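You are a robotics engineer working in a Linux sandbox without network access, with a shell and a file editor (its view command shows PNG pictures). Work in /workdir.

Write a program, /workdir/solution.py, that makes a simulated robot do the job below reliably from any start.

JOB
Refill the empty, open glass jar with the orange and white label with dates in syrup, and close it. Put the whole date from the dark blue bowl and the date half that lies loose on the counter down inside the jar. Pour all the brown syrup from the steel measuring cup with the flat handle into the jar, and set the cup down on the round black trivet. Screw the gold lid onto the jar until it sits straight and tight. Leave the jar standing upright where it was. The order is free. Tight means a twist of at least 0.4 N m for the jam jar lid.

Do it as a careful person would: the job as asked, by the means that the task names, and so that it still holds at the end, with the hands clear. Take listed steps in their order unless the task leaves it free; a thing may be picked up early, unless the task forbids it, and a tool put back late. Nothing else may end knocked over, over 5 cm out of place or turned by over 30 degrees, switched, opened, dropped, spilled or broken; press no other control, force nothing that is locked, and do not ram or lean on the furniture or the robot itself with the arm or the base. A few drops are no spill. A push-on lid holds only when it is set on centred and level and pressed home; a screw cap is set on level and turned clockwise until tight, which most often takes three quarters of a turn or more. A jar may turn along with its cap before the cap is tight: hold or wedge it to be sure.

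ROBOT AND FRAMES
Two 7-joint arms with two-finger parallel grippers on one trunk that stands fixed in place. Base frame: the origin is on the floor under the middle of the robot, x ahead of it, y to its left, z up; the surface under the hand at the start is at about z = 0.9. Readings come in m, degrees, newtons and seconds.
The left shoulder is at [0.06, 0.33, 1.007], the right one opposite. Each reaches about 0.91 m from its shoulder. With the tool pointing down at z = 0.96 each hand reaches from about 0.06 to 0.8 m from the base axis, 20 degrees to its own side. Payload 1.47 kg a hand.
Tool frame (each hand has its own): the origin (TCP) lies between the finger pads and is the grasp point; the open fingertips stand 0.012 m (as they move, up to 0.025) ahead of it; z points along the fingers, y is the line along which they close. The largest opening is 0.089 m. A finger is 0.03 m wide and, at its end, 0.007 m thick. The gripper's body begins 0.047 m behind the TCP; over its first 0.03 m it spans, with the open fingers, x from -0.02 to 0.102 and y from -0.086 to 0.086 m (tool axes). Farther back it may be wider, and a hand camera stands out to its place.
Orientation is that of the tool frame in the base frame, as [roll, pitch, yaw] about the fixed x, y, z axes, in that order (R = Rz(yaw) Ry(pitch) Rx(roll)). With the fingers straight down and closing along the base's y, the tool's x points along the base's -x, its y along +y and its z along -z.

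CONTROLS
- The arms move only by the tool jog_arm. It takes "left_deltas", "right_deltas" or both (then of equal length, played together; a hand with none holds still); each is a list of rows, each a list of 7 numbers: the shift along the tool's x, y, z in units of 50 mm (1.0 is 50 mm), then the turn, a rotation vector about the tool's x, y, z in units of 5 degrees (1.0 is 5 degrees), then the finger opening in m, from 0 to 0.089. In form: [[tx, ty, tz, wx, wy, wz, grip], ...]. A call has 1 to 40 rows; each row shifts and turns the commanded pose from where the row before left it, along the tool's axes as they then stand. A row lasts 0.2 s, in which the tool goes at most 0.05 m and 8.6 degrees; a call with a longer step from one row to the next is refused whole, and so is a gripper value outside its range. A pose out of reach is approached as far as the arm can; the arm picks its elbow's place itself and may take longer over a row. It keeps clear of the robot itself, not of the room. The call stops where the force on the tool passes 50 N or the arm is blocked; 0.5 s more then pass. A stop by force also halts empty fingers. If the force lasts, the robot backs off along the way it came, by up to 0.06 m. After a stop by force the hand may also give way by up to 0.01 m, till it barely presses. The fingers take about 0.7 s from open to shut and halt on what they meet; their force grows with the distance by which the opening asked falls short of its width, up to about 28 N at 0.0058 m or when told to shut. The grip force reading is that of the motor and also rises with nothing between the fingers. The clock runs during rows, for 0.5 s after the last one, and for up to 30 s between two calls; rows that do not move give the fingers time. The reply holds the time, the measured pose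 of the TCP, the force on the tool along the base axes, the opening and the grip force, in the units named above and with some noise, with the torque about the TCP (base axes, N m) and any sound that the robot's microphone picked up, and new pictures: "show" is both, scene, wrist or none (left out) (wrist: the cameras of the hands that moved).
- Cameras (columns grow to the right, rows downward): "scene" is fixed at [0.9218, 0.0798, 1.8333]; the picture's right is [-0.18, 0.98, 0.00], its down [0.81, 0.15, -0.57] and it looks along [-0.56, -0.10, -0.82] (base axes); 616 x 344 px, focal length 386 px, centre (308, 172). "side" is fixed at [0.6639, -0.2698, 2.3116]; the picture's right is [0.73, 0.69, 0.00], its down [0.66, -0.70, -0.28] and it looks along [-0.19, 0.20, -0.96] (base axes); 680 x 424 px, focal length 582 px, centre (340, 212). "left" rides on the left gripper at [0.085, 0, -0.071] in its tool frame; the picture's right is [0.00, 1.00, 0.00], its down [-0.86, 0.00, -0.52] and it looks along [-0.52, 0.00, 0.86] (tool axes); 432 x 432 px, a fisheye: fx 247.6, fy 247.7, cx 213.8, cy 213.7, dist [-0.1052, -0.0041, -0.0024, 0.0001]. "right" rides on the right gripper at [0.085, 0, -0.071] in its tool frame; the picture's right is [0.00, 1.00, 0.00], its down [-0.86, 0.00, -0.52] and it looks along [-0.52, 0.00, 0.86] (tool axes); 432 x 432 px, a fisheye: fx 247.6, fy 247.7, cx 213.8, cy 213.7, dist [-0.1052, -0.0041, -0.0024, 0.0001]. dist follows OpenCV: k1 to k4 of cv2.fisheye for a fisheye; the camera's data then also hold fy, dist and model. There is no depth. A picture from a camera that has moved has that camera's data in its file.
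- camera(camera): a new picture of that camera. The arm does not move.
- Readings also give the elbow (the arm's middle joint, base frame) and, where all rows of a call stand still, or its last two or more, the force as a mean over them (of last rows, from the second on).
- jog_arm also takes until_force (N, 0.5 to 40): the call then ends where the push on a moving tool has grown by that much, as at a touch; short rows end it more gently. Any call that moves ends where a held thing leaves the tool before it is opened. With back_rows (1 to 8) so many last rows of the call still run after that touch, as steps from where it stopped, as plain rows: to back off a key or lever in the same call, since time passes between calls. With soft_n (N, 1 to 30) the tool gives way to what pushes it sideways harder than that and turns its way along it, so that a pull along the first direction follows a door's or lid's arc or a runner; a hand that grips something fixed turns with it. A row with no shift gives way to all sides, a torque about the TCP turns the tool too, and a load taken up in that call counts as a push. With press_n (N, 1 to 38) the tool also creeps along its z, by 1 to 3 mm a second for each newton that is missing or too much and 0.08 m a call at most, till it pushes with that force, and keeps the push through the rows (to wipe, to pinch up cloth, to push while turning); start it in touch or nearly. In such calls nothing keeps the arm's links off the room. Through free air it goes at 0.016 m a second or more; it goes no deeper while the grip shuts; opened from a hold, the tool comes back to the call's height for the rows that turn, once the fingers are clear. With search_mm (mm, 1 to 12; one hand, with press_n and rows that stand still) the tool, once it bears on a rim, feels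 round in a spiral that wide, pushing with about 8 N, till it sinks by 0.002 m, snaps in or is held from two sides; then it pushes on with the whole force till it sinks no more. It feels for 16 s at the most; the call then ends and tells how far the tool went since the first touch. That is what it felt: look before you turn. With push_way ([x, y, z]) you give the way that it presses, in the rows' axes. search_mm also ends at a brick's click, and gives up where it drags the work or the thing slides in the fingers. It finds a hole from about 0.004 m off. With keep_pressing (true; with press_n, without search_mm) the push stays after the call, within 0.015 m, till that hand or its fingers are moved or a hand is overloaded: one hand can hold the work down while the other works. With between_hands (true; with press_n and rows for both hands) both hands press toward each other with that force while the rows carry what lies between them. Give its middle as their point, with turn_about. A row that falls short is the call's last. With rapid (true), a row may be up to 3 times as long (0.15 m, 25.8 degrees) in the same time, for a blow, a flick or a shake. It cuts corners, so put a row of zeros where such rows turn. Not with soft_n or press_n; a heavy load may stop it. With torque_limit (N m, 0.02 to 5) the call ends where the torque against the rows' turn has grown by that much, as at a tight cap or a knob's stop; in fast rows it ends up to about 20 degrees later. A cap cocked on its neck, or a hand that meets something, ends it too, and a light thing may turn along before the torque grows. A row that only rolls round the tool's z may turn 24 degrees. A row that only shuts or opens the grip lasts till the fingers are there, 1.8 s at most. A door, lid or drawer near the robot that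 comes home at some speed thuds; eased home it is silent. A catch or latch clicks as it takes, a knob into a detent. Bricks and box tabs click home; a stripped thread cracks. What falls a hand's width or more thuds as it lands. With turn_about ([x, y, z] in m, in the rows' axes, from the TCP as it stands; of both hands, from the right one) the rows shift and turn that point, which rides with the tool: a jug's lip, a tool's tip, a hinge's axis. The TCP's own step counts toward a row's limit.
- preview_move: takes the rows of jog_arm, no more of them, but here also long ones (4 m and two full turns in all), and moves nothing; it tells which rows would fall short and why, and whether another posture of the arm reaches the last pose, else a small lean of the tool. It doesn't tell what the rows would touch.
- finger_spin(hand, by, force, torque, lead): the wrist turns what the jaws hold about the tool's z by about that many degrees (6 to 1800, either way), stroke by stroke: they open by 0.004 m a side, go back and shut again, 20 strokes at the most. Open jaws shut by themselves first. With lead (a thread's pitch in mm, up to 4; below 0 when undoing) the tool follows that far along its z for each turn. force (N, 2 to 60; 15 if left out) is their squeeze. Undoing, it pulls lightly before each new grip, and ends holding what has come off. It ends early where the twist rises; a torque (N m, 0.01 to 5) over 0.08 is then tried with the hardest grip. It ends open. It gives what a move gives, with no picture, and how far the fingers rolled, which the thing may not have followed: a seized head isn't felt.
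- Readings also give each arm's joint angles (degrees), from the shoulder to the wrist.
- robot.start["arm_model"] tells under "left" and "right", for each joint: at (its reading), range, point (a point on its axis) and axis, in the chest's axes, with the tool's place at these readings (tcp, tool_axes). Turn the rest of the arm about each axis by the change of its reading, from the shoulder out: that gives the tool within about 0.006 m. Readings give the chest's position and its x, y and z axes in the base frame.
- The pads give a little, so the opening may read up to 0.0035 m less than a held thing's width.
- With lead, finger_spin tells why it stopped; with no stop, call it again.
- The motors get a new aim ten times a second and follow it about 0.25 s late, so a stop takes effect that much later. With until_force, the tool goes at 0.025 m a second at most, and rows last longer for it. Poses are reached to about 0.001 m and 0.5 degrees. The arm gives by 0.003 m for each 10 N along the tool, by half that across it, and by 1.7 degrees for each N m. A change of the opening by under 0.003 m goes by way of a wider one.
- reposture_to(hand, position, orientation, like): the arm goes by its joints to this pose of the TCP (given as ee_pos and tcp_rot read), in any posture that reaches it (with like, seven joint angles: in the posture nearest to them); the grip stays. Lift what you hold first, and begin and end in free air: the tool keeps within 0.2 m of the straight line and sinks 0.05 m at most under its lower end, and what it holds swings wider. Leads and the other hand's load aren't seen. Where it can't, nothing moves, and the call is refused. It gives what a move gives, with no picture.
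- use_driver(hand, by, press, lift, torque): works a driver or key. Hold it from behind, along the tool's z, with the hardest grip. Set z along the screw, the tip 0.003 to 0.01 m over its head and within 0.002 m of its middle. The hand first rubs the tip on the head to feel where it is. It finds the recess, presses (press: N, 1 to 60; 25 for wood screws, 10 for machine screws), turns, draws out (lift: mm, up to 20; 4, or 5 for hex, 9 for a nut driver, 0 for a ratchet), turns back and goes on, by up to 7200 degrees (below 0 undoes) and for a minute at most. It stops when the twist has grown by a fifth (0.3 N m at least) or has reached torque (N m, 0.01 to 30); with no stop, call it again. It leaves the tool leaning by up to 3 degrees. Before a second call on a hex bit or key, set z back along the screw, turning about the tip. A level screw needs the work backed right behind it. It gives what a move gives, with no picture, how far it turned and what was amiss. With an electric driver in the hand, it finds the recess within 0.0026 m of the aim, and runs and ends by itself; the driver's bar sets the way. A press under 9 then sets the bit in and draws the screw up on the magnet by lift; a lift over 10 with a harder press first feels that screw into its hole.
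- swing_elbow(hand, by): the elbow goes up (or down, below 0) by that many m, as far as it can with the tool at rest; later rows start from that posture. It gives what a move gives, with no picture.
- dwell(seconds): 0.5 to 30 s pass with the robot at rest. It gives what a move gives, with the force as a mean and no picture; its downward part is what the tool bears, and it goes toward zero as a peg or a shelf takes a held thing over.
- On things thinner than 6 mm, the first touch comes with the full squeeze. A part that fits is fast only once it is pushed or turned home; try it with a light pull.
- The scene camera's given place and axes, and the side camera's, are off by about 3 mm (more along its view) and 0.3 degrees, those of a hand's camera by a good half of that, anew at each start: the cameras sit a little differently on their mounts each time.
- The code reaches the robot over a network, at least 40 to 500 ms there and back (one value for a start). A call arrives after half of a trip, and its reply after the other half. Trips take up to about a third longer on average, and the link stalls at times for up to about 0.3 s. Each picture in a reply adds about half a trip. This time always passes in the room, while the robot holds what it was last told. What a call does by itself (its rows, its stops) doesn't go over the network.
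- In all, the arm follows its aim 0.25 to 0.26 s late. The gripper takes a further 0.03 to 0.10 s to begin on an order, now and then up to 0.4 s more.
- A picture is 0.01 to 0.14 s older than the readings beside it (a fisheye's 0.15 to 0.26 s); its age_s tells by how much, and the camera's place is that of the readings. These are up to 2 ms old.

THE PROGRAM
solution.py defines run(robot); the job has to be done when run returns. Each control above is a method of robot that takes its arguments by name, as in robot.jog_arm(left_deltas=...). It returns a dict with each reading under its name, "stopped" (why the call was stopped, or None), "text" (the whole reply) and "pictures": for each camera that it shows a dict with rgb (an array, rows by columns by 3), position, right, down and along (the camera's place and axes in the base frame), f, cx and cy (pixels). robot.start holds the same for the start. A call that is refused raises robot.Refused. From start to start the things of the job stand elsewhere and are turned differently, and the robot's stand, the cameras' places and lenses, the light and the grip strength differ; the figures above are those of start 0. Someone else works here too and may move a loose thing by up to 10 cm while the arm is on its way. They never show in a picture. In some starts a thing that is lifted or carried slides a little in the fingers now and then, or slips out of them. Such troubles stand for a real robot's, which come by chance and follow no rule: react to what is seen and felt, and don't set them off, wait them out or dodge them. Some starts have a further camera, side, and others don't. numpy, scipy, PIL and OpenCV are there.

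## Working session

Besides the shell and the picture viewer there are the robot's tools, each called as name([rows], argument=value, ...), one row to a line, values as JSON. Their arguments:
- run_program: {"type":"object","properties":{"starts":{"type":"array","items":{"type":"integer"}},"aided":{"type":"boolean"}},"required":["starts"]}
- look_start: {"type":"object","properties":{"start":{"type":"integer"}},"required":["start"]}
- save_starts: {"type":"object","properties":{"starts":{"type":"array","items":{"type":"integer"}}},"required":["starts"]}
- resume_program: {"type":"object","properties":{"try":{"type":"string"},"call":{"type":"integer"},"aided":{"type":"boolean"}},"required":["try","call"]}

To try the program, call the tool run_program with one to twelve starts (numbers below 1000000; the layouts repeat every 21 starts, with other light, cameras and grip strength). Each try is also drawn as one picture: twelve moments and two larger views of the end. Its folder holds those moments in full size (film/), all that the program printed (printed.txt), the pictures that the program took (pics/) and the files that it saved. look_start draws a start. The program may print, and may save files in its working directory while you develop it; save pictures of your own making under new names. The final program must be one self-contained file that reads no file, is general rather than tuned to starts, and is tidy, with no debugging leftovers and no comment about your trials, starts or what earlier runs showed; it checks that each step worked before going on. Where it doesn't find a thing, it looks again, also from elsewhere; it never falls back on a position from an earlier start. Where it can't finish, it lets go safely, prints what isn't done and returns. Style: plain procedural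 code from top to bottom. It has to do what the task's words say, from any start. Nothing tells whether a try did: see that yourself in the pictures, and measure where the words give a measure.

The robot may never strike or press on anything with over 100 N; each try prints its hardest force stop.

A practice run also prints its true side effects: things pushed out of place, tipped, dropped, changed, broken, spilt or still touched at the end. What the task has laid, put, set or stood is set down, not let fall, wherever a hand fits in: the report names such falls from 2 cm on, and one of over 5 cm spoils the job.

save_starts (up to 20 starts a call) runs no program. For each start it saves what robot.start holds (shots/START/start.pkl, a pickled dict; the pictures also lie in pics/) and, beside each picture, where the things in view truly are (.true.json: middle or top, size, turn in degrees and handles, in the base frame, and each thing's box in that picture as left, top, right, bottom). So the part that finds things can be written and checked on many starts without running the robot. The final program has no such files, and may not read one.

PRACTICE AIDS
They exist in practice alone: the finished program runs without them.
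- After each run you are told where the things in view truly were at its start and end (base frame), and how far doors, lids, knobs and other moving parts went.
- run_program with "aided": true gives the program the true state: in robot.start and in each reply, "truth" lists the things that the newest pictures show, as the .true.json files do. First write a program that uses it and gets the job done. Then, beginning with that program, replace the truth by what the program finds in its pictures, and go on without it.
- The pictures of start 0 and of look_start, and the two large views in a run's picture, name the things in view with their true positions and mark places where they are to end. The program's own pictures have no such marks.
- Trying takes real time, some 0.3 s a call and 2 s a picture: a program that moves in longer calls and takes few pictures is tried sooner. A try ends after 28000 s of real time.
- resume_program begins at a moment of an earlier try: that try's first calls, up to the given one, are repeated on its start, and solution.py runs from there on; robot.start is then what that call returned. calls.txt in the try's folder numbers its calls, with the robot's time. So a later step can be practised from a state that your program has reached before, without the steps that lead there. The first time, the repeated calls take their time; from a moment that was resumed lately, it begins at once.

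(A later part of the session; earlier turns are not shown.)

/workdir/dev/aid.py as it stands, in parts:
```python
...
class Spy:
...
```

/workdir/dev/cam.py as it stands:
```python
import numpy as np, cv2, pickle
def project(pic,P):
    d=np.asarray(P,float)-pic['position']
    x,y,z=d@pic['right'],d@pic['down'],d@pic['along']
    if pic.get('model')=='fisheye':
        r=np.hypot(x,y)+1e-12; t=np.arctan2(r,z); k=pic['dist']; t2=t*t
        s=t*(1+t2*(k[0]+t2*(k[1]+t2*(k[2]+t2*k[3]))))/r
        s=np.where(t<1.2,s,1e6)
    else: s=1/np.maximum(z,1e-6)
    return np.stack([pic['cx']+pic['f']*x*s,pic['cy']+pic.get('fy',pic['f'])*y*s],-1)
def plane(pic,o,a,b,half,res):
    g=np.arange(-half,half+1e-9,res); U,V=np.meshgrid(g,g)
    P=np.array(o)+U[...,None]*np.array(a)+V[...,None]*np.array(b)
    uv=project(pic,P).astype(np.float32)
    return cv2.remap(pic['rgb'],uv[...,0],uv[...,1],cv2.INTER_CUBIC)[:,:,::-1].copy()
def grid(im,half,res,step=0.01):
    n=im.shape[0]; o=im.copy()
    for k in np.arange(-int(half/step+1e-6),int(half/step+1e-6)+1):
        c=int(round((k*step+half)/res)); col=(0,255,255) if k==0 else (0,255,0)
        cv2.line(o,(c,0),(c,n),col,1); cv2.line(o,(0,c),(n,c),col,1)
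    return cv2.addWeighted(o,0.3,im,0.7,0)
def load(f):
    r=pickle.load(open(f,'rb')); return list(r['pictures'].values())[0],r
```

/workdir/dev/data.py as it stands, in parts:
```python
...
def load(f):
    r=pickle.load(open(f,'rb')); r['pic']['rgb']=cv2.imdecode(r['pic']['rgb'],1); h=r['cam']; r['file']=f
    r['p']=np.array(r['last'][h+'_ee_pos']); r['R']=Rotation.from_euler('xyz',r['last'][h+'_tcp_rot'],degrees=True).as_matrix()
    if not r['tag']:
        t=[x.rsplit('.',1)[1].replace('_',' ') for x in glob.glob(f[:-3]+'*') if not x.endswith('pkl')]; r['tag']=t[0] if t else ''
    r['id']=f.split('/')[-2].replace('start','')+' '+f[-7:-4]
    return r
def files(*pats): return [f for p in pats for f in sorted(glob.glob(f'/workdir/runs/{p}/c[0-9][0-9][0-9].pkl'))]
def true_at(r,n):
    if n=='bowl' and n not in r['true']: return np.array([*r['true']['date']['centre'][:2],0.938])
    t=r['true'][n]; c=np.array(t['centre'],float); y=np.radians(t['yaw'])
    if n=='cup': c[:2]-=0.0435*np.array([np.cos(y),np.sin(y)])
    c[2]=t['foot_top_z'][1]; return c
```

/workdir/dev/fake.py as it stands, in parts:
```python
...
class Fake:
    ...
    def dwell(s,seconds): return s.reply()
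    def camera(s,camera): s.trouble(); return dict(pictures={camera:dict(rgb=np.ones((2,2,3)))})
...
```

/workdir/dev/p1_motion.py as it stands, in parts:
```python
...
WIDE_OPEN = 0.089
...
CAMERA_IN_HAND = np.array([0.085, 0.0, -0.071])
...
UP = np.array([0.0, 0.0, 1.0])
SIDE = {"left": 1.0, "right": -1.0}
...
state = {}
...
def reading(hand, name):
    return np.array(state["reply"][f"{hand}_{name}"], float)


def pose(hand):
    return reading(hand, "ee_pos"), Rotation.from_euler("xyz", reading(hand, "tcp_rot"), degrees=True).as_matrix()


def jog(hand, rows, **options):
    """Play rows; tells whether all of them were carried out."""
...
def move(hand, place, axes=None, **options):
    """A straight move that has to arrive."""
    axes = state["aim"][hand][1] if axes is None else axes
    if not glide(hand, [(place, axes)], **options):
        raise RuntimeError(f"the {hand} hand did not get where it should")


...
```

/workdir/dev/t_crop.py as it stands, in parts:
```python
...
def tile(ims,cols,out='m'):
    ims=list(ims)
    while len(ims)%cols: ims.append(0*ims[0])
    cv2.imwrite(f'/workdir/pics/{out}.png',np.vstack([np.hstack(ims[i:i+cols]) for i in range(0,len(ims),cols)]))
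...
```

View /workdir/pics/m.png

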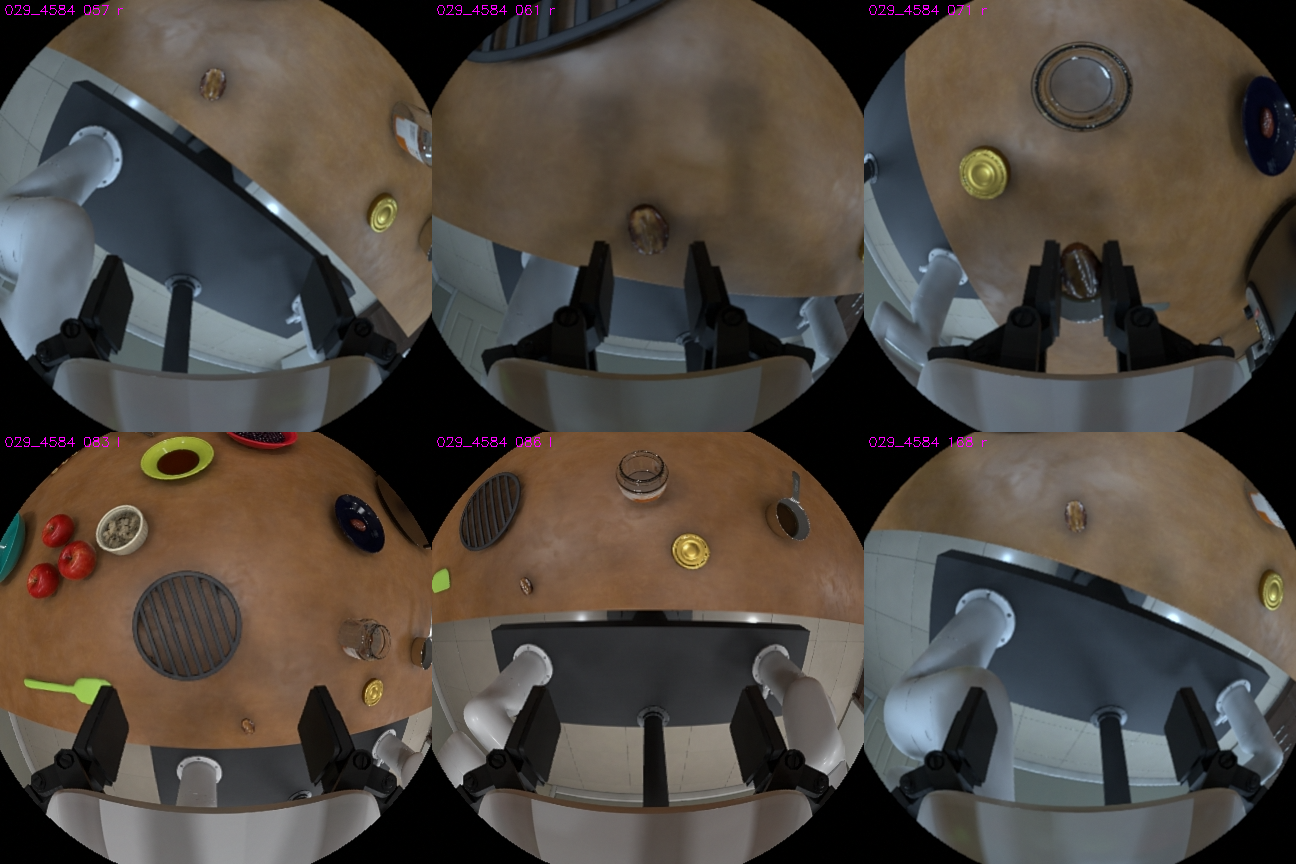

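```bash
cd /workdir; grep -E "pinch_gently|put_back|feel_down" runs/029_start4584/log.txt | sed -E 's/q\[[^]]*\]//; s/the force on the tool changed.*/touch/' | cut -c1-230; grep -c "heard" runs/029_start4584/log.txt; grep "heard" runs/029_start4584/log.txt | cut -c1-300; cat dev/data.py
```

```text
62 feel_down<reach_around r t105.8 p[0.2949 0.2292 0.9284] r[179.9 0.3 15.2] F[0 0 1] T[-0.05 -0.02 -0.03] g0.0374 0.1   
63 feel_down<reach_around r t108.0 p[0.2950 0.2285 0.9244] r[179.9 0.3 15.2] F[0 -0 1] T[-0.01 -0.02 -0.03] g0.0374 0.1  stopped in row 7 (right hand): touch
64 set_grip<pinch_gently<put_in_jar r t109.4 p[0.2949 0.2286 0.9248] r[-180.0 0.2 15.2] F[-0 0 0] T[0.07 -0.02 0.00] g0.0305 0.4   
65 set_grip<pinch_gently<put_in_jar r t111.5 p[0.2952 0.2283 0.9251] r[180.0 0.0 15.1] F[-1 -1 3] T[-0.02 -0.05 -0.02] g0.0259 0.6   
66 set_grip<pinch_gently<put_in_jar r t113.7 p[0.2949 0.2280 0.9252] r[180.0 0.0 15.1] F[-0 2 1] T[-0.02 -0.04 -0.01] g0.0219 0.3  stopped in row 3 (right hand): the held thing left the tool; the commanded pose is now the measured
67 set_grip<pinch_gently<put_in_jar r t115.5 p[0.2947 0.2278 0.9252] r[180.0 0.0 15.1] F[-1 0 0] T[-0.02 0.03 -0.01] g0.021 6.5   
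74 swing<travel<put_back r t127.7 p[0.2950 0.2284 1.0746] r[179.9 0.5 15.2] F[-0 0 -0] T[0.01 0.00 -0.01] g0.021 6.5   
75 put_back<let_go r t136.3 p[0.2946 0.2281 0.9546] r[179.9 0.5 15.3] F[-1 -0 0] T[0.02 0.02 0.03] g0.021 6.5   
76 put_back<let_go r t139.5 p[0.2939 0.2282 0.9253] r[179.9 0.5 15.3] F[-0 -1 1] T[0.03 -0.04 0.00] g0.021 6.4  stopped in row 12 (right hand): touch
127 feel_down<reach_around r t219.7 p[0.2916 0.2254 0.9292] r[-179.7 0.0 29.9] F[-1 -0 0] T[0.01 -0.03 0.01] g0.0377 0.0   
128 feel_down<reach_around r t222.1 p[0.2910 0.2260 0.9245] r[-179.8 0.0 29.9] F[-1 0 0] T[0.02 -0.04 -0.01] g0.0377 0.1  stopped in row 9 (right hand): touch
129 set_grip<pinch_gently<put_in_jar r t223.6 p[0.2911 0.2259 0.9249] r[-179.8 0.0 29.9] F[0 -1 1] T[-0.05 -0.06 0.01] g0.0308 0.4   
130 set_grip<pinch_gently<put_in_jar r t224.9 p[0.2913 0.2256 0.9250] r[180.0 0.0 29.9] F[0 -1 2] T[-0.07 -0.02 -0.01] g0.0279 0.7   
131 set_grip<pinch_gently<put_in_jar r t226.9 p[0.2910 0.2261 0.9251] r[180.0 0.0 30.0] F[1 -0 3] T[-0.05 0.00 -0.02] g0.0236 1.3   
132 set_grip<pinch_gently<put_in_jar r t228.9 p[0.2920 0.2263 0.9252] r[180.0 0.0 30.0] F[0 -1 0] T[-0.01 -0.01 0.00] g0.0209 1.5  stopped in row 3 (right hand): the held thing left the tool; the commanded pose is now the measured
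133 set_grip<pinch_gently<put_in_jar r t230.4 p[0.2919 0.2263 0.9252] r[180.0 0.0 30.0] F[-0 0 1] T[-0.01 0.07 0.03] g0.0199 6.7   
140 swing<travel<put_back r t241.9 p[0.2909 0.2257 1.0748] r[179.9 -0.1 29.8] F[-0 0 0] T[0.02 0.00 0.01] g0.0199 7.5   
141 put_back<let_go r t250.6 p[0.2904 0.2267 0.9547] r[179.9 -0.1 29.9] F[-0 0 -1] T[0.01 0.00 -0.02] g0.0199 6.9   
142 put_back<let_go r t253.7 p[0.2907 0.2263 0.9252] r[179.9 -0.1 29.9] F[0 -1 1] T[0.00 -0.02 0.02] g0.0199 6.7  stopped in row 12 (right hand): touch
227 feel_down<reach_around r t397.3 p[0.2895 0.2256 0.9267] r[180.0 -0.2 30.1] F[0 -1 0] T[-0.03 0.04 0.00] g0.0375 0.1   
228 feel_down<reach_around r t399.1 p[0.2896 0.2260 0.9244] r[180.0 -0.2 30.1] F[0 -0 -0] T[-0.02 0.01 0.00] g0.0375 0.2  stopped in row 6 (right hand): touch
229 set_grip<pinch_gently<put_in_jar r t400.6 p[0.2896 0.2261 0.9249] r[180.0 -0.1 30.1] F[-0 -1 2] T[-0.02 0.02 0.00] g0.0305 0.1   
230 set_grip<pinch_gently<put_in_jar r t402.1 p[0.2896 0.2261 0.9252] r[180.0 -0.1 30.1] F[-0 -0 2] T[-0.03 0.01 0.01] g0.0273 0.0   
231 set_grip<pinch_gently<put_in_jar r t403.5 p[0.2897 0.2260 0.9253] r[-180.0 0.0 30.1] F[1 0 3] T[-0.03 0.03 0.02] g0.0223 0.4   
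232 set_grip<pinch_gently<put_in_jar r t406.0 p[0.2905 0.2263 0.9254] r[-180.0 0.0 30.1] F[1 0 1] T[0.01 -0.01 0.00] g0.02 1.3  stopped in row 3 (right hand): the held thing left the tool; the commanded pose is now the measured on
233 set_grip<pinch_gently<put_in_jar r t407.4 p[0.2893 0.2263 0.9253] r[-180.0 0.0 30.1] F[1 0 1] T[0.02 -0.02 0.00] g0.0192 7.2   
240 swing<travel<put_back r t418.9 p[0.2891 0.2264 1.0745] r[-179.9 -0.2 30.1] F[0 0 -0] T[-0.08 0.02 -0.01] g0.0192 6.6   
241 put_back<let_go r t427.6 p[0.2897 0.2259 0.9547] r[-179.9 -0.1 30.1] F[-0 1 0] T[0.02 -0.02 -0.02] g0.0192 6.8   
242 put_back<let_go r t430.7 p[0.2896 0.2255 0.9252] r[-179.9 -0.1 30.1] F[0 0 0] T[-0.02 -0.02 0.03] g0.0192 6.4  stopped in row 12 (right hand): touch
0
import glob,pickle,cv2,numpy as np,os,sys
from scipy.spatial.transform import Rotation
np.set_printoptions(precision=4,suppress=True,linewidth=200)
def load(f):
    r=pickle.load(open(f,'rb')); r['pic']['rgb']=cv2.imdecode(r['pic']['rgb'],1); h=r['cam']; r['file']=f
    r['p']=np.array(r['last'][h+'_ee_pos']); r['R']=Rotation.from_euler('xyz',r['last'][h+'_tcp_rot'],degrees=True).as_matrix()
    if not r['tag']:
        t=[x.rsplit('.',1)[1].replace('_',' ') for x in glob.glob(f[:-3]+'*') if not x.endswith('pkl')]; r['tag']=t[0] if t else ''
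    r['id']=f.split('/')[-2].replace('start','')+' '+f[-7:-4]
    return r
def files(*pats): return [f for p in pats for f in sorted(glob.glob(f'/workdir/runs/{p}/c[0-9][0-9][0-9].pkl'))]
def true_at(r,n):
    if n=='bowl' and n not in r['true']: return np.array([*r['true']['date']['centre'][:2],0.938])
    t=r['true'][n]; c=np.array(t['centre'],float); y=np.radians(t['yaw'])
    if n=='cup': c[:2]-=0.0435*np.array([np.cos(y),np.sin(y)])
    c[2]=t['foot_top_z'][1]; return c
```

```bash
cd /workdir; for r in runs/02[79]_*; do echo $r; grep -E "pinch_gently" $r/log.txt | sed -E 's/.* g(0\.[0-9]+) ([0-9.]+) q\[[^]]*\] *(.*)/\1:\2 \3/; s/stopped in row.*left the too.*/LEFT/' | tr '\n' ' ' | cut -c1-200; echo; done; cat dev/t_crop.py | head -30; cat dev/t_vis.py
```

```text
runs/027_start3150
0.0306:0.0  0.028:0.8  0.0254:0.6  0.0239:2.8  0.0232:6.1  0.0315:0.1  0.0284:0.4  0.0251:0.2  0.0235:4.1  0.0235:7.6  

runs/027_start3152
0.0311:0.4  0.0286:0.8  0.025:0.5  0.0232:3.2  0.0229:8.1  0.0308:0.5  0.0278:0.1  0.0243:3.3  0.0238:7.6  

runs/027_start3153
0.0309:0.1  0.0273:0.3  0.0264:0.1  0.0223:0.1 LEFT 0.0214:6.8  0.0308:0.0  0.0279:0.2  0.0249:0.2  0.0237:5.8  0.0237:9.8  

runs/027_start3155
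0.0308:0.4  0.0271:0.4  0.0239:1.9  0.0228:6.9  0.0228:8.2  0.0312:0.0  0.0279:0.4  0.025:1.5  0.024:5.0  

runs/027_start3156
0.0314:0.2  0.0274:0.4  0.024:0.6  0.0227:6.3  0.0227:7.2  0.0314:0.4  0.0282:0.1  0.0248:0.2  0.0237:6.5  0.0237:6.5  

runs/027_start3157
0.0306:0.1  0.0272:0.3  0.0243:0.5  0.0231:5.0  0.0228:9.2  0.0309:0.0  0.0273:0.0  0.0243:2.2  0.0236:7.6  

runs/027_start3158
0.0308:0.5  0.0268:0.2  0.0247:1.1  0.0236:6.3  0.0232:7.0  0.0312:0.1  0.028:0.1  0.0248:1.1  0.0242:5.5  

runs/027_start3161
0.0306:0.1  0.0254:1.3  0.0235:4.9  0.0226:8.6  0.0312:0.0  0.0272:0.1  0.0241:0.0 LEFT 0.0223:3.1  0.0216:8.4  

runs/027_start3166
0.0307:0.6  0.0273:0.7  0.0248:1.3  0.0239:5.0  0.0311:0.4  0.0274:0.5  0.0245:1.8  0.0235:5.2  

runs/027_start3167
0.0313:0.8  0.0278:0.1  0.0249:0.4  0.0237:4.7  0.0234:6.0  0.0309:0.2  0.0281:0.2  0.0251:1.0  0.024:3.8  0.0236:6.0  

runs/027_start3168
0.0307:0.0  0.0259:0.9  0.0231:0.2 LEFT 0.0217:5.0  0.0209:10.7  0.0309:0.0  0.0275:0.1  0.0251:1.8  0.0237:6.5  0.0237:9.6  

runs/027_start3169
0.0307:0.4  0.0271:0.6  0.024:3.7  0.0232:6.3  0.0309:0.1  0.0276:0.0  0.0243:1.5  0.0232:6.5  0.0228:10.1  

runs/029_start4264
0.0314:0.0  0.0284:0.6  0.0245:0.7  0.0237:5.5  0.0306:0.1  0.0269:0.0  0.0238:0.0 LEFT 0.0221:3.9  0.0216:6.7  

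runs/029_start4456
0.0304:0.1  0.0265:0.6  0.0241:2.5  0.0237:5.3  0.0307:0.0  0.027:0.3  0.0249:1.4  0.024:5.2  

runs/029_start4584
0.0305:0.4  0.0259:0.6  0.0219:0.3 LEFT 0.021:6.5  0.0308:0.4  0.0279:0.7  0.0236:1.3  0.0209:1.5 LEFT 0.0199:6.7  0.0305:0.1  0.0273:0.0  0.0223:0.4  0.02:1.3 LEFT 0.0192:7.2  

runs/029_start4776
0.031:0.2  0.0276:0.0  0.0243:1.6  0.0234:8.0  0.0312:0.1  0.0271:0.1  0.0243:2.1  0.0232:9.2  0.0232:10.4  

runs/029_start4840
0.0305:0.4  0.0271:0.2  0.0244:2.0  0.0241:4.2  0.0305:0.1  0.0268:0.1  0.0244:1.7  0.0238:4.4  

runs/029_start4904
0.0308:0.1  0.027:0.3  0.0241:2.6  0.023:5.7  0.023:7.5  0.0306:0.4  0.027:0.1  0.0242:0.1 LEFT 0.0227:4.2  0.0227:5.8  

runs/029_start5032
0.0307:0.1  0.0271:0.8  0.0241:1.7  0.0231:5.2  0.0307:0.2  0.0279:0.4  0.0239:4.0  0.0237:6.6  

runs/029_start5096
0.0308:0.4  0.0281:0.4  0.0243:2.1  0.0233:7.2  0.0306:0.1  0.0268:0.0  0.0246:2.1  0.0235:6.4  0.0235:9.1  

runs/029_start5160
0.0315:0.2  0.0285:0.7  0.0246:0.1  0.0233:5.5  0.0233:7.2  0.0308:0.2  0.0275:0.1  0.0246:1.2  0.0241:6.8  

runs/029_start5224
0.0309:0.1  0.0272:0.0  0.0238:0.0 LEFT 0.0226:8.5  0.0226:9.9  0.0311:0.1  0.0277:1.0  0.0245:0.9  0.0239:6.1  

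runs/029_start5288
0.0305:0.1  0.0268:0.5  0.0241:1.6  0.0233:5.3  0.031:0.2  0.0269:0.1  0.0242:2.4  0.0239:5.1  

runs/029_start5416
0.031:0.1  0.0269:0.9  0.0237:1.9  0.0229:6.6  0.0309:0.1  0.028:0.1  0.0246:0.2  0.0235:5.1  0.0235:7.4  

from data import *
from cam import plane
def tile(ims,cols,out='m'):
    ims=list(ims)
    while len(ims)%cols: ims.append(0*ims[0])
    cv2.imwrite(f'/workdir/pics/{out}.png',np.vstack([np.hstack(ims[i:i+cols]) for i in range(0,len(ims),cols)]))
if __name__=='__main__':
    rows={}
    for f in files('011*','012_start[2358]','013*'):
        r=load(f); n=r['tag']
        if n in('date','date half'):
            c=true_at(r,n); c[2]-=0.004 if n=='date half' else 0.009
            rows.setdefault((n,'confirm' in r['who']),[]).append(plane(r['pic'],c,[0,-1,0],[-1,0,0],0.035,0.0005))
        if n=='jar' and 'look_down' in r['who'] and r['last'][r['cam']+'_gripper_force']<2 and 'put_in' in r['who']:
            c=true_at(r,n); c[2]=0.912
            rows.setdefault((n,r['true']['date']['centre'][0]<0.6),[]).append(plane(r['pic'],c,[0,-1,0],[-1,0,0],0.056,0.0008))
    tile([i for k in rows for i in (rows[k]+[0*rows[k][0]]*9)[:9]],9)
from data import *
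import time
exec(open('p1_motion.py').read()); exec(open('p2_vision.py').read())
def ld(f):
    r=load(f); r['pic']['tones']=tones(r['pic']['rgb']); return r
def table(S):
    for k in sorted(S):
        a=np.array([x[:-1] for x in S[k]],float); ids=[x[-1] for x in S[k]]
        print(f'{k[0]:9s} {k[1]:7s} {len(a):3d} true',np.percentile(a[:,0],[0,10,50]).round(2),ids[a[:,0].argmin()],'false',np.percentile(a[:,1],[50,90,100]).round(2),ids[a[:,1].argmax()],a[a[:,1].argmax(),2:].round(2),'wrong',(a[:,1]>a[:,0]).sum())
MID={'date':0.009,'date half':0.002}
if __name__=='__main__':
  S={}; t0=time.time()
  if sys.argv[1]=='near':
    for f in files(*sys.argv[2:]):
        r=ld(f); n=r['tag']
        if not n or (n=='jar' and (true_at(r,'lid')[2]>1.0 and true_at(r,'lid')[2]<1.02 or r['true']['jar']['tilt']>5)): continue
        c=true_at(r,n); c[2]-=MID.get(n,0); G=level_grid(c,0.12+RADIUS[n],0.12+RADIUS[n],0.001); s,t=likeness(r['pic'],G,n); s=np.nan_to_num(s); d=np.linalg.norm(G-c,axis=2); fs=np.where(d>0.02,s,0)
        S.setdefault((n,'down' if 'look_down' in r['who'] else r['who'].split('<')[2][:7]),[]).append((s[d<0.006].max(),fs.max(),*(G-c).reshape(-1,3)[fs.argmax()][:2],r['id']))
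  else:
    for run in sorted({f.split('/')[-2] for f in files(*sys.argv[2:])}):
        rs=[r for r in map(ld,files(run)) if 'survey' in r['who']]
        for i in range(0,min(len(rs),12),4):
            for n in OUTLINE:
                c=true_at(rs[i+3],n); c[2]-=MID.get(n,0)
                if 'date' in n and apart(c,true_at(rs[i+3],'jar'))<0.036: continue
                G=level_grid(np.array([0.52,0,c[2]]),0.38,0.62,0.002); s=agreed_likeness([r['pic'] for r in rs[i:i+4]],G,n)
                for m in list(OUTLINE)[:list(OUTLINE).index(n)]:
                    if (n,m) not in(('cup','trivet'),('date','bowl')): s[np.linalg.norm((G-true_at(rs[i+3],m))[...,:2],axis=2)<RADIUS[m]+0.005]=0
                d=np.linalg.norm(G-c,axis=2); fs=np.where(d>0.02,s,0)
                if n=='cup':
                    P=[r['pic'] for r in rs[i:i+4]]; a,v=find_handle(P,G.reshape(-1,3)[np.where(d<0.008,s,0).argmax()]); S.setdefault(('handle',''),[]).append((v,find_handle(P,G.reshape(-1,3)[fs.argmax()])[1],(a-rs[i+3]['true']['cup']['yaw']+180)%360-180,rs[i]['id']))
                S.setdefault((n,''),[]).append((s[d<0.008].max(),fs.max(),*G.reshape(-1,3)[fs.argmax()][:2],rs[i]['id']))
  table(S); print(time.time()-t0)
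```

```bash
cd /workdir/dev; python3 - <<'E'
from data import *
for run in ('029_start4584','027_start3168','029_start4264','029_start5032'):
    last=None
    for f in files(run):
        r=pickle.load(open(f,'rb'))
        for n in ('date half',) if run!='029_start4264' else ('date',):
            t=r['true'][n]; s={k:v for k,v in t.items() if k not in('box','name','boxes','pictures')}
            if s!=last: print(run,f[-7:-4],s)
            last=s
E
```

```text
029_start4584 004 {'centre': [0.295, 0.228, 0.906], 'size': [0.034, 0.025, 0.011], 'yaw': -152.0, 'tilt': 0, 'foot_top_z': [0.9, 0.911]}
029_start4584 071 {'centre': [0.444, -0.059, 1.056], 'size': [0.034, 0.025, 0.011], 'yaw': -85.0, 'tilt': 0, 'foot_top_z': [1.05, 1.061]}
029_start4584 083 {'centre': [0.293, 0.228, 0.906], 'size': [0.034, 0.025, 0.011], 'yaw': -152.0, 'tilt': 0, 'foot_top_z': [0.9, 0.911]}
029_start4584 137 {'centre': [0.445, -0.056, 1.055], 'size': [0.034, 0.025, 0.011], 'yaw': -100.0, 'tilt': 0, 'foot_top_z': [1.05, 1.061]}
029_start4584 149 {'centre': [0.293, 0.227, 0.906], 'size': [0.034, 0.025, 0.011], 'yaw': -152.0, 'tilt': 0, 'foot_top_z': [0.9, 0.911]}
029_start4584 237 {'centre': [0.442, -0.058, 1.055], 'size': [0.034, 0.025, 0.011], 'yaw': -100.0, 'tilt': 0, 'foot_top_z': [1.049, 1.061]}
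027_start3168 004 {'centre': [0.471, -0.054, 0.906], 'size': [0.034, 0.025, 0.011], 'yaw': -3.0, 'tilt': 0, 'foot_top_z': [0.9, 0.911]}
027_start3168 053 {'centre': [0.484, -0.334, 1.056], 'size': [0.034, 0.025, 0.011], 'yaw': -38.0, 'tilt': 0, 'foot_top_z': [1.05, 1.061]}
027_start3168 055 {'centre': [0.461, -0.309, 1.029], 'size': [0.034, 0.025, 0.011], 'yaw': -38.0, 'tilt': 0, 'foot_top_z': [1.024, 1.035]}
027_start3168 064 {'centre': [0.41, -0.277, 0.916], 'size': [0.034, 0.025, 0.011], 'yaw': -68.0, 'tilt': 101, 'foot_top_z': [0.902, 0.93]}
027_start3168 093 {'centre': [0.409, -0.274, 0.915], 'size': [0.034, 0.025, 0.011], 'yaw': -67.0, 'tilt': 101, 'foot_top_z': [0.898, 0.932]}
027_start3168 117 {'centre': [0.409, -0.275, 0.915], 'size': [0.034, 0.025, 0.011], 'yaw': -63.0, 'tilt': 101, 'foot_top_z': [0.898, 0.932]}
027_start3168 153 {'centre': [0.408, -0.275, 0.915], 'size': [0.034, 0.025, 0.011], 'yaw': -63.0, 'tilt': 101, 'foot_top_z': [0.898, 0.932]}
027_start3168 216 {'centre': [0.408, -0.274, 0.915], 'size': [0.034, 0.025, 0.011], 'yaw': -64.0, 'tilt': 101, 'foot_top_z': [0.898, 0.932]}
029_start4264 004 {'centre': [0.743, -0.108, 0.916], 'size': [0.042, 0.025, 0.019], 'yaw': -90.0, 'tilt': 0, 'foot_top_z': [0.906, 0.925]}
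029_start4264 078 {'centre': [0.4, -0.062, 1.057], 'size': [0.042, 0.025, 0.019], 'yaw': -32.0, 'tilt': 6, 'foot_top_z': [1.046, 1.069]}
029_start4264 080 {'centre': [0.375, -0.047, 1.032], 'size': [0.042, 0.025, 0.019], 'yaw': -32.0, 'tilt': 6, 'foot_top_z': [1.021, 1.043]}
029_start4264 088 {'centre': [0.316, -0.038, 0.914], 'size': [0.042, 0.025, 0.019], 'yaw': -35.0, 'tilt': 110, 'foot_top_z': [0.896, 0.931]}
029_start4264 111 {'centre': [0.316, -0.036, 0.914], 'size': [0.042, 0.025, 0.019], 'yaw': -34.0, 'tilt': 103, 'foot_top_z': [0.896, 0.932]}
029_start4264 143 {'centre': [0.316, -0.038, 0.914], 'size': [0.042, 0.025, 0.019], 'yaw': -36.0, 'tilt': 110, 'foot_top_z': [0.896, 0.931]}
029_start4264 204 {'centre': [0.316, -0.038, 0.914], 'size': [0.042, 0.025, 0.019], 'yaw': -36.0, 'tilt': 112, 'foot_top_z': [0.896, 0.931]}
029_start5032 004 {'centre': [0.459, 0.284, 0.906], 'size': [0.034, 0.025, 0.011], 'yaw': -134.0, 'tilt': 0, 'foot_top_z': [0.9, 0.911]}
029_start5032 050 {'centre': [0.435, -0.074, 1.055], 'size': [0.034, 0.025, 0.011], 'yaw': 96.0, 'tilt': 0, 'foot_top_z': [1.05, 1.061]}
029_start5032 052 {'centre': [0.446, -0.103, 1.03], 'size': [0.034, 0.025, 0.011], 'yaw': 96.0, 'tilt': 0, 'foot_top_z': [1.024, 1.036]}
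029_start5032 061 {'centre': [0.472, -0.155, 0.91], 'size': [0.034, 0.025, 0.011], 'yaw': 111.0, 'tilt': 0, 'foot_top_z': [0.904, 0.915]}
029_start5032 149 {'centre': [0.471, -0.154, 0.91], 'size': [0.034, 0.025, 0.011], 'yaw': 111.0, 'tilt': 0, 'foot_top_z': [0.904, 0.915]}
```

```bash
cd /workdir/dev; cat e13.py | head -40; sed -n 60,70p ../runs/029_start4584/calls.txt | cut -c1-250
```

```text
def run(robot):
    robot=Spy(robot)
    state.update({"robot": robot, "reply": robot.start, "things": {}, "clutter": KDTree(np.empty((0, 3))),"grip": dict.fromkeys(SIDE, WIDE_OPEN), "mount": dict.fromkeys(SIDE, CAMERA_IN_HAND),"way back": {}})
    state["aim"] = {hand: pose(hand) for hand in SIDE}; h='right'
    state['things']={n:true_thing(n) for n in ('jar','cup','trivet')}; park('left')
    v,lean,skew,turn,q=plan_cup_grip(h,pour_path); out=[]
    for i in range(8):
        cup=true_thing('cup'); place,axes=tool_for_cup(cup['at'],cup['turn']+180+skew,lean); above=(at_height(place,TRAVEL),axes)
        if i==0: travel(h,*above,q)
        state['grip'][h]=WIDE_OPEN; move(h,place+0.035*UP,axes,rest=3); move(h,place,axes,step=0.006); set_grip(h,0.081); set_grip(h,0)
        ok=glide(h,level_path((place,axes),above,0),rest=5); z=pose(h)[0][2]
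        if ok:
            robot.camera(camera=h); out.append(f"ok{TRUE['cup']['tilt']}/{1000*(TRUE['cup']['centre'][2]-z+0.024):.0f}"); ok=glide(h,level_path(above,(place+0.012*UP,axes),0)); feel_down(h,place[2]-0.003)
        if not ok: out.append('LOST')
        set_grip(h,WIDE_OPEN); move(h,place+0.06*UP,axes); robot.camera(camera=h)
        if TRUE['cup']['tilt']>5: break
    print(lean,skew,out)
60 102.4 s jog_arm
61 102.6 s camera
62 105.8 s jog_arm
63 108.0 s jog_arm
64 109.4 s jog_arm
65 111.5 s jog_arm
66 113.7 s jog_arm
67 115.5 s jog_arm
68 117.8 s jog_arm
69 120.7 s reposture_to
70 121.8 s jog_arm
```

```bash
cd /workdir/dev; cat > e14.py <<'E'
def run(robot):
    robot=Spy(robot)
    state.update({"robot": robot, "reply": robot.start, "things": {}, "clutter": KDTree(np.empty((0, 3))),"grip": dict.fromkeys(SIDE, WIDE_OPEN), "mount": dict.fromkeys(SIDE, CAMERA_IN_HAND),"way back": {}})
    state["aim"] = {hand: pose(hand) for hand in SIDE}; h='left'
    def rows(gs,dz=0.0,tag=''):
        t=state['reply']['time_s']; state['grip'][h]=gs[-1]
        jog(h,[[0,0,dz*(-1)**i,0,0,0,float(g)] for i,g in enumerate(gs)])
        r=state['reply']; print(tag,len(gs),round(gs[-1],4),'dt',round(r['time_s']-t,2),r[h+'_finger_gap'],r[h+'_gripper_force'],(r['stopped'] or '')[:50], ' | '.join(l[:200] for l in r['text'].split('\n') if not l.startswith(('time_s','left_','right_','chest','right joints','left joints','stops so','head pan'))))
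    for dz in (0,0.004):
        rows([0.04]*3); 
        for g in (0.036,0.032,0.031,0.030,0.029,0.028,0.027,0.025,0.023): rows([g],dz,'single')
        rows([0.04]*3)
        rows(np.linspace(0.0395,0.030,20),dz,'ramp')
        rows(np.linspace(0.0295,0.028,4),dz,'ramp')
        rows(np.linspace(0.0275,0.026,4),dz,'ramp')
        rows(np.linspace(0.0255,0.022,8),dz,'ramp')
E
cat p1_motion.py p2_vision.py p2b_looking.py p3_job.py aid.py e14.py > ../solution.py
```

```text
(no output)
```

resume_program(try="029_start4584", call=63, aided=true)

```text
start 4584: the program ran to its end; ended at 161 s after 30 calls; force stops 0; side effects: none; picture: runs/030_start4584/film.png
truly, at the start (base frame, m): date middle [0.693, -0.008, 0.916], turned -90.0 degrees; orange marmalade jar middle [0.457, 0.025, 0.951], turned -49.0 degrees; date half middle [0.295, 0.228, 0.906], turned -152.0 degrees; measuring cup middle [0.467, -0.238, 0.926], turned -16.0 degrees; trivet middle [0.472, 0.335, 0.909], turned 18.0 degrees; jam jar lid middle [0.34, -0.05, 0.907], turned -90.0 degrees
truly, at the end (base frame, m): date middle [0.693, -0.008, 0.916], turned -90.0 degrees; orange marmalade jar middle [0.457, 0.025, 0.951], turned -49.0 degrees; date half middle [0.295, 0.228, 0.906], turned -152.0 degrees; measuring cup middle [0.467, -0.238, 0.926], turned -16.0 degrees; trivet middle [0.472, 0.335, 0.909], turned 18.0 degrees; jam jar lid middle [0.34, -0.05, 0.907], turned -90.0 degrees; spatula middle [0.35, 0.609, 0.904], turned -90.0 degrees; top left drawer unit drawer middle [0.477, 0.53, 0.771], slid to 0.0 (shut 0.0, open 0.475); apple middle [0.6, 0.54, 0.933], turned -40.0 degrees; apple middle [0.575, 0.635, 0.933], turned 10.0 degrees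; oats dish middle [0.645, 0.45, 0.923], turned -90.0 degrees
truly, parts that move: dial turns from 0 (shut) to 355 (open) degrees: 0 at the start, 0 to 0 on the way, 0 at the end; pressure key slides from 0 (shut) to 2 (open) mm: -0 at the start, -0 to -0 on the way, -0 at the end; steam key slides from 0 (shut) to 2 (open) mm: -0 at the start, -0 to -0 on the way, -0 at the end; stop key slides from 0 (shut) to 2 (open) mm: -0 at the start, -0 to -0 on the way, -0 at the end; simmer key slides from 0 (shut) to 2 (open) mm: -0 at the start, -0 to -0 on the way, -0 at the end; warm key slides from 0 (shut) to 2 (open) mm: -0 at the start, -0 to -0 on the way, -0 at the end; minutes dial turns from 0 (shut) to 270 (open) degrees: 0 at the start, 0 to 0 on the way, 0 at the end; start key slides from 0 (shut) to 2 (open) mm: -0 at the start, -0 to -0 on the way, -0 at the end
 3 0.04 dt 1.7 0.0395 0.0  
single 1 0.036 dt 1.3 0.0354 0.2  
single 1 0.032 dt 1.4 0.0317 0.1  
single 1 0.031 dt 0.9 0.0317 0.1  
single 1 0.03 dt 1.4 0.0298 0.0  
single 1 0.029 dt 0.9 0.0298 0.0  
single 1 0.028 dt 1.4 0.028 0.0  
single 1 0.027 dt 1.4 0.0273 0.1  
single 1 0.025 dt 1.4 0.0252 0.0  
single 1 0.023 dt 1.4 0.0234 0.1  
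 3 0.04 dt 1.5 0.0403 0.0  
ramp 20 0.03 dt 5.3 0.0299 0.1  
ramp 4 0.028 dt 1.7 0.0279 0.0  
ramp 4 0.026 dt 1.6 0.0258 0.1  
ramp 8 0.022 dt 2.7 0.0223 0.1  
 3 0.04 dt 1.5 0.0399 0.0  
single 1 0.036 dt 0.9 0.0357 0.1  
single 1 0.032 dt 1.1 0.0318 0.0  
single 1 0.031 dt 1.4 0.0307 0.2  
single 1 0.03 dt 0.8 0.0307 0.1  
single 1 0.029 dt 1.4 0.0288 0.1  
single 1 0.028 dt 0.9 0.0288 0.1  
single 1 0.027 dt 1.4 0.0272 0.0  
single 1 0.025 dt 1.4 0.0248 0.0  
single 1 0.023 dt 1.4 0.0222 0.0  
 3 0.04 dt 1.7 0.0395 0.0  
ramp 20 0.03 dt 6.3 0.0298 0.0  
ramp 4 0.028 dt 1.7 0.0289 0.1  
ramp 4 0.026 dt 1.7 0.0267 0.0  
ramp 8 0.022 dt 3.2 0.0221 0.0
```

```bash
cd /workdir/dev; cat > e15.py <<'E'
def run(robot):
    robot=Spy(robot)
    state.update({"robot": robot, "reply": robot.start, "things": {}, "clutter": KDTree(np.empty((0, 3))),"grip": dict.fromkeys(SIDE, WIDE_OPEN), "mount": dict.fromkeys(SIDE, CAMERA_IN_HAND),"way back": {}})
    state["aim"] = {hand: pose(hand) for hand in SIDE}; h='right'; state['grip'][h]=0.038
    def rows(gs,dz=0.0):
        t=state['reply']['time_s']; state['grip'][h]=float(gs[-1])
        jog(h,[[0,0,dz*(-1)**i,0,0,0,float(g)] for i,g in enumerate(gs)])
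        r=state['reply']; return f"{gs[-1]*1000:.1f}>{r[h+'_finger_gap']*1000:.1f}/{r[h+'_gripper_force']}"+(' LEFT' if r['stopped'] else '')
    p,R=pose(h)
    def pinch():
        out=[]
        for _ in range(12):
            out.append(rows([min(0.031, reading(h, "finger_gap") - 0.0034)]*3))
            if reading(h, "finger_gap") > state["grip"][h] + 0.0023 and reading(h, "gripper_force") > 4: break
        return out
    move(h,p+0.001*UP,rest=3)
    for i in range(4):
        rows([0.038]*3); print('ramp.5',rows(np.r_[0.031,np.arange(0.031,0.0209,-0.0005)]))
    for i in range(4):
        rows([0.038]*3); print('lifted',*pinch())
    move(h,p,rest=3)
    for i in range(4):
        rows([0.038]*3); print('ramp.5 touch',rows(np.r_[0.031,np.arange(0.031,0.0209,-0.0005)]))
    for i in range(4):
        rows([0.038]*3); print('touch',*pinch())
    rows([0.038]*3)
E
cat p1_motion.py p2_vision.py p2b_looking.py p3_job.py aid.py e15.py > ../solution.py
```

```text
(no output)
```

resume_program(try="029_start4584", call=63, aided=true)

```text
start 4584: the program ran to its end; ended at 240 s after 64 calls; force stops 0; side effects: none; picture: runs/031_start4584/film.png
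truly, at the start (base frame, m): date middle [0.693, -0.008, 0.916], turned -90.0 degrees; orange marmalade jar middle [0.457, 0.025, 0.951], turned -49.0 degrees; date half middle [0.295, 0.228, 0.906], turned -152.0 degrees; measuring cup middle [0.467, -0.238, 0.926], turned -16.0 degrees; trivet middle [0.472, 0.335, 0.909], turned 18.0 degrees; jam jar lid middle [0.34, -0.05, 0.907], turned -90.0 degrees
truly, at the end (base frame, m): date middle [0.693, -0.008, 0.916], turned -90.0 degrees; orange marmalade jar middle [0.457, 0.025, 0.951], turned -49.0 degrees; date half middle [0.294, 0.228, 0.906], turned -152.0 degrees; measuring cup middle [0.467, -0.238, 0.926], turned -16.0 degrees; trivet middle [0.472, 0.335, 0.909], turned 18.0 degrees; jam jar lid middle [0.34, -0.05, 0.907], turned -90.0 degrees; spatula middle [0.35, 0.609, 0.904], turned -90.0 degrees; top left drawer unit drawer middle [0.477, 0.53, 0.771], slid to 0.0 (shut 0.0, open 0.475); apple middle [0.6, 0.54, 0.933], turned -40.0 degrees; apple middle [0.575, 0.635, 0.933], turned 10.0 degrees; oats dish middle [0.645, 0.45, 0.923], turned -90.0 degrees
truly, parts that move: top left drawer unit drawer slides from 0 (shut) to 475 (open) mm: 0 at the start, 0 to 0 on the way, 0 at the end
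ramp.5 21.0>23.1/4.5
ramp.5 21.0>21.7/0.8
ramp.5 21.0>21.2/1.8
ramp.5 21.0>21.6/0.7
lifted 31.0>30.2/0.0 26.8>26.3/0.0 22.9>22.4/0.1 19.0>20.6/5.9 17.2>20.4/11.2
lifted 31.0>30.5/0.1 27.1>26.4/0.0 23.0>22.3/0.0 18.9>20.8/6.7 17.4>20.4/9.8
lifted 31.0>30.6/0.1 27.2>27.0/0.1 23.6>23.6/0.1 20.2>20.9/3.4 17.5>20.4/9.8
lifted 31.0>30.4/0.0 27.0>26.4/0.0 23.0>22.2/0.1 18.8>20.6/6.8 17.2>20.1/9.6
ramp.5 touch 21.0>21.5/2.6
ramp.5 touch 21.0>21.4/1.2
ramp.5 touch 21.0>22.0/1.2
ramp.5 touch 21.0>21.3/2.7
touch 31.0>31.0/0.1 27.6>25.9/0.7 22.5>22.2/0.8 18.8>20.9/7.9 17.5>20.5/10.6
touch 31.0>30.6/0.2 27.2>26.0/1.3 22.6>21.1/3.6 17.7>20.3/10.7
touch 31.0>30.3/0.1 26.9>25.9/0.3 22.5>21.1/3.6 17.7>20.5/10.7
touch 31.0>30.6/0.3 27.2>25.8/0.5 22.4>21.6/1.3 18.2>20.9/9.1
```

```bash
cd /workdir/dev; python3 - <<'E'
s=open('e15.py').read()
s=s[:s.index("    move(h,p+0.001*UP,rest=3)")]+'''    move(h,p+0.001*UP,rest=3)
    for i in range(4):
        rows([0.038]*3); print('lifted',*pinch(),end=' dwell ')
        for k in range(3):
            r=state['reply']=robot.dwell(seconds=10); print(r[h+'_finger_gap'],r[h+'_gripper_force'],end='; ')
        print()
    rows([0.038]*3); move(h,p+0.035*UP,rest=3); robot.camera(camera=h)
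'''
open('e16.py','w').write(s)
E
cat p1_motion.py p2_vision.py p2b_looking.py p3_job.py aid.py e16.py > ../solution.py
```

```text
(no output)
```

resume_program(try="029_start4584", call=63, aided=true)

```text
start 4584: the program ran to its end; ended at 276 s after 40 calls; force stops 0; side effects: none; picture: runs/032_start4584/film.png
truly, at the start (base frame, m): date middle [0.693, -0.008, 0.916], turned -90.0 degrees; orange marmalade jar middle [0.457, 0.025, 0.951], turned -49.0 degrees; date half middle [0.295, 0.228, 0.906], turned -152.0 degrees; measuring cup middle [0.467, -0.238, 0.926], turned -16.0 degrees; trivet middle [0.472, 0.335, 0.909], turned 18.0 degrees; jam jar lid middle [0.34, -0.05, 0.907], turned -90.0 degrees
truly, at the end (base frame, m): date middle [0.693, -0.008, 0.916], turned -90.0 degrees; orange marmalade jar middle [0.457, 0.025, 0.951], turned -49.0 degrees; date half middle [0.295, 0.229, 0.906], turned -152.0 degrees; measuring cup middle [0.467, -0.238, 0.926], turned -16.0 degrees; trivet middle [0.472, 0.335, 0.909], turned 18.0 degrees; jam jar lid middle [0.34, -0.05, 0.907], turned -90.0 degrees; spatula middle [0.35, 0.609, 0.904], turned -90.0 degrees; top left drawer unit drawer middle [0.477, 0.53, 0.771], slid to 0.0 (shut 0.0, open 0.475); apple middle [0.6, 0.54, 0.933], turned -40.0 degrees; apple middle [0.575, 0.635, 0.933], turned 10.0 degrees; oats dish middle [0.645, 0.45, 0.923], turned -90.0 degrees
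truly, parts that move: top left drawer unit drawer slides from 0 (shut) to 475 (open) mm: 0 at the start, 0 to 0 on the way, 0 at the end
lifted 31.0>30.7/0.0 27.3>26.8/0.0 23.4>24.1/0.2 20.7>22.8/5.2 19.4>22.8/8.0 dwell 0.0228 8.9; 0.0228 8.6; 0.0228 8.8; 
lifted 31.0>30.5/0.0 27.1>26.8/0.0 23.4>24.2/0.7 20.8>22.7/5.8 19.3>22.9/9.7 dwell 0.0229 10.1; 0.0229 9.5; 0.0229 9.4; 
lifted 31.0>30.7/0.0 27.3>27.6/0.0 24.2>24.2/0.3 20.8>22.8/6.1 19.4>22.3/9.8 dwell 0.0223 9.7; 0.0223 9.8; 0.0223 9.8; 
lifted 31.0>30.7/0.1 27.3>27.4/0.2 24.0>23.9/0.6 20.5>22.8/6.2 19.4>22.2/10.2 dwell 0.0222 8.9; 0.0222 9.2; 0.0222 9.8;
```

```bash
cd /workdir/dev; python3 - <<'E'
from t_crop import *
ims=[]
for run,ns in (('029_start4584',(61,126,226)),):
    for n in ns:
        r=load(f'/workdir/runs/{run}/c{n:03d}.pkl'); c=true_at(r,'date half'); c[2]-=0.002
        y=np.radians(-152); ims.append(plane(r['pic'],c,[-np.sin(y),np.cos(y),0],[np.cos(y),np.sin(y),0],0.03,0.0002))
r=load(files('032_start4584')[-1]); c=true_at(r,'date half'); c[2]-=0.002; ims.append(plane(r['pic'],c,[-np.sin(y),np.cos(y),0],[np.cos(y),np.sin(y),0],0.03,0.0002))
s=ims[0].shape[0]
for run,n in (('029_start4584',71),('029_start4584',137),('029_start4584',237),('029_start5032',50)):
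    r=load(f'/workdir/runs/{run}/c{n:03d}.pkl'); ims.append(cv2.resize(r['pic']['rgb'][220:330,160:270,::-1],(s,s),interpolation=cv2.INTER_CUBIC))
tile(ims,4)
E
```

```text
(no output)
```

View /workdir/pics/m.png

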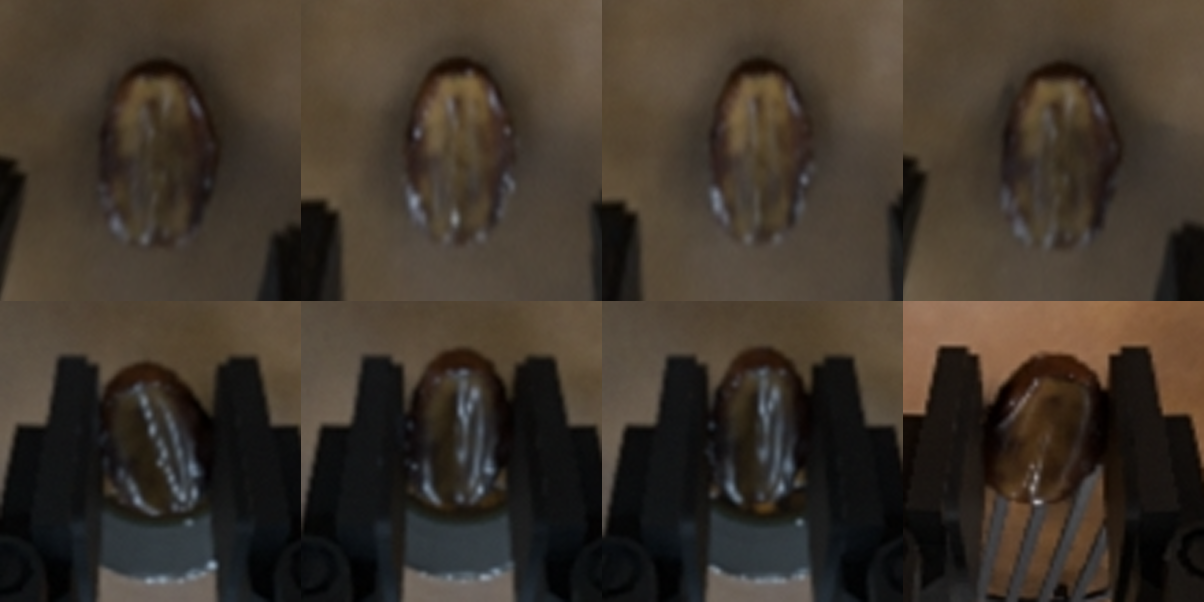

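```bash
cd /workdir/dev; python3 - <<'E'
s=open('e15.py').read()
s=s[:s.index("    move(h,p+0.001*UP,rest=3)")]+'''    move(h,p+0.001*UP,rest=3)
    for ph in (0.0244,0.0248,0.0240,0.0252,0.0236,0.0256,0.0232,0.026):
        out=[]
        for i in range(5):
            rows([0.038]*2); rows([ph+0.0062]*2); a=rows([ph+0.0031]*2); b=rows([ph]*2); c=rows([ph-0.0031]*2)
            out.append(a[5:9]+' '+b[5:]+' '+c[5:])
        print(ph,' | '.join(out))
    rows([0.038]*3)
'''
open('e16.py','w').write(s)
E
cat p1_motion.py p2_vision.py p2b_looking.py p3_job.py aid.py e16.py > ../solution.py
```

```text
(no output)
```

resume_program(try="029_start4584", call=63)

```text
start 4584: the program ran to its end; ended at 357 s after 202 calls; force stops 0; side effects: none; picture: runs/033_start4584/film.png
truly, at the start (base frame, m): date middle [0.693, -0.008, 0.916], turned -90.0 degrees; orange marmalade jar middle [0.457, 0.025, 0.951], turned -49.0 degrees; date half middle [0.295, 0.228, 0.906], turned -152.0 degrees; measuring cup middle [0.467, -0.238, 0.926], turned -16.0 degrees; trivet middle [0.472, 0.335, 0.909], turned 18.0 degrees; jam jar lid middle [0.34, -0.05, 0.907], turned -90.0 degrees
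truly, at the end (base frame, m): date middle [0.693, -0.008, 0.916], turned -90.0 degrees; orange marmalade jar middle [0.457, 0.025, 0.951], turned -49.0 degrees; date half middle [0.294, 0.229, 0.906], turned -153.0 degrees; measuring cup middle [0.467, -0.238, 0.926], turned -16.0 degrees; trivet middle [0.472, 0.335, 0.909], turned 18.0 degrees; jam jar lid middle [0.34, -0.05, 0.907], turned -90.0 degrees; spatula middle [0.35, 0.609, 0.904], turned -90.0 degrees; top left drawer unit drawer middle [0.477, 0.53, 0.771], slid to 0.0 (shut 0.0, open 0.475); apple middle [0.6, 0.54, 0.933], turned -40.0 degrees; apple middle [0.575, 0.635, 0.933], turned 10.0 degrees; oats dish middle [0.645, 0.45, 0.923], turned -90.0 degrees
truly, parts that move: top left drawer unit drawer slides from 0 (shut) to 475 (open) mm: 0 at the start, 0 to 0 on the way, 0 at the end
0.0244 28.0 24.1/0.3 22.8/5.7 | 27.2 24.0/0.2 22.6/5.4 | 27.0 24.4/0.1 22.9/5.5 | 27.1 24.4/0.1 22.8/5.4 | 27.4 24.4/0.1 22.5/5.5
0.0248 27.2 24.8/0.0 23.0/3.4 | 27.7 24.6/0.1 23.3/4.8 | 27.4 24.4/0.1 23.6/3.7 | 27.9 24.9/0.0 23.3/2.5 | 27.9 24.8/0.2 22.9/5.3
0.024 27.3 24.5/0.0 22.8/6.3 | 27.3 24.0/0.1 22.9/4.9 | 27.2 24.3/0.0 22.8/5.3 | 27.1 24.3/0.0 22.7/5.7 | 27.4 24.0/0.0 22.7/7.4
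0.0252 28.2 25.2/0.0 23.6/2.6 | 28.1 24.8/0.2 23.5/3.0 | 28.0 24.5/0.0 23.4/2.4 | 27.8 25.1/0.1 23.2/2.7 | 28.2 25.3/0.0 23.3/3.8
0.0236 26.9 24.2/0.1 22.8/8.1 | 26.9 24.1/0.2 22.9/8.0 | 26.6 23.9/0.1 22.6/8.3 | 26.9 24.3/0.8 22.5/7.9 | 26.9 23.8/0.5 22.9/7.9
0.0256 29.0 25.9/0.1 37.0/0.2 | 29.3 26.0/0.1 22.8/1.1 | 28.3 25.1/0.1 22.8/0.4 | 29.0 25.7/0.1 22.8/0.2 | 28.7 25.7/0.1 22.9/0.1
0.0232 26.3 23.2/0.0 22.0/5.1 | 26.1 23.2/0.1 21.9/5.1 | 25.8 23.1/0.1 22.3/5.3 | 25.9 23.0/0.0 22.0/3.9 | 26.4 23.1/0.0 21.9/5.0
0.026 29.1 26.1/0.1 23.4/0.1 | 29.2 26.0/0.0 22.9/0.2 | 29.2 25.9/0.1 23.4/0.1 | 29.2 26.2/0.1 23.2/0.0 | 29.3 26.3/0.1 23.2/0.1
```

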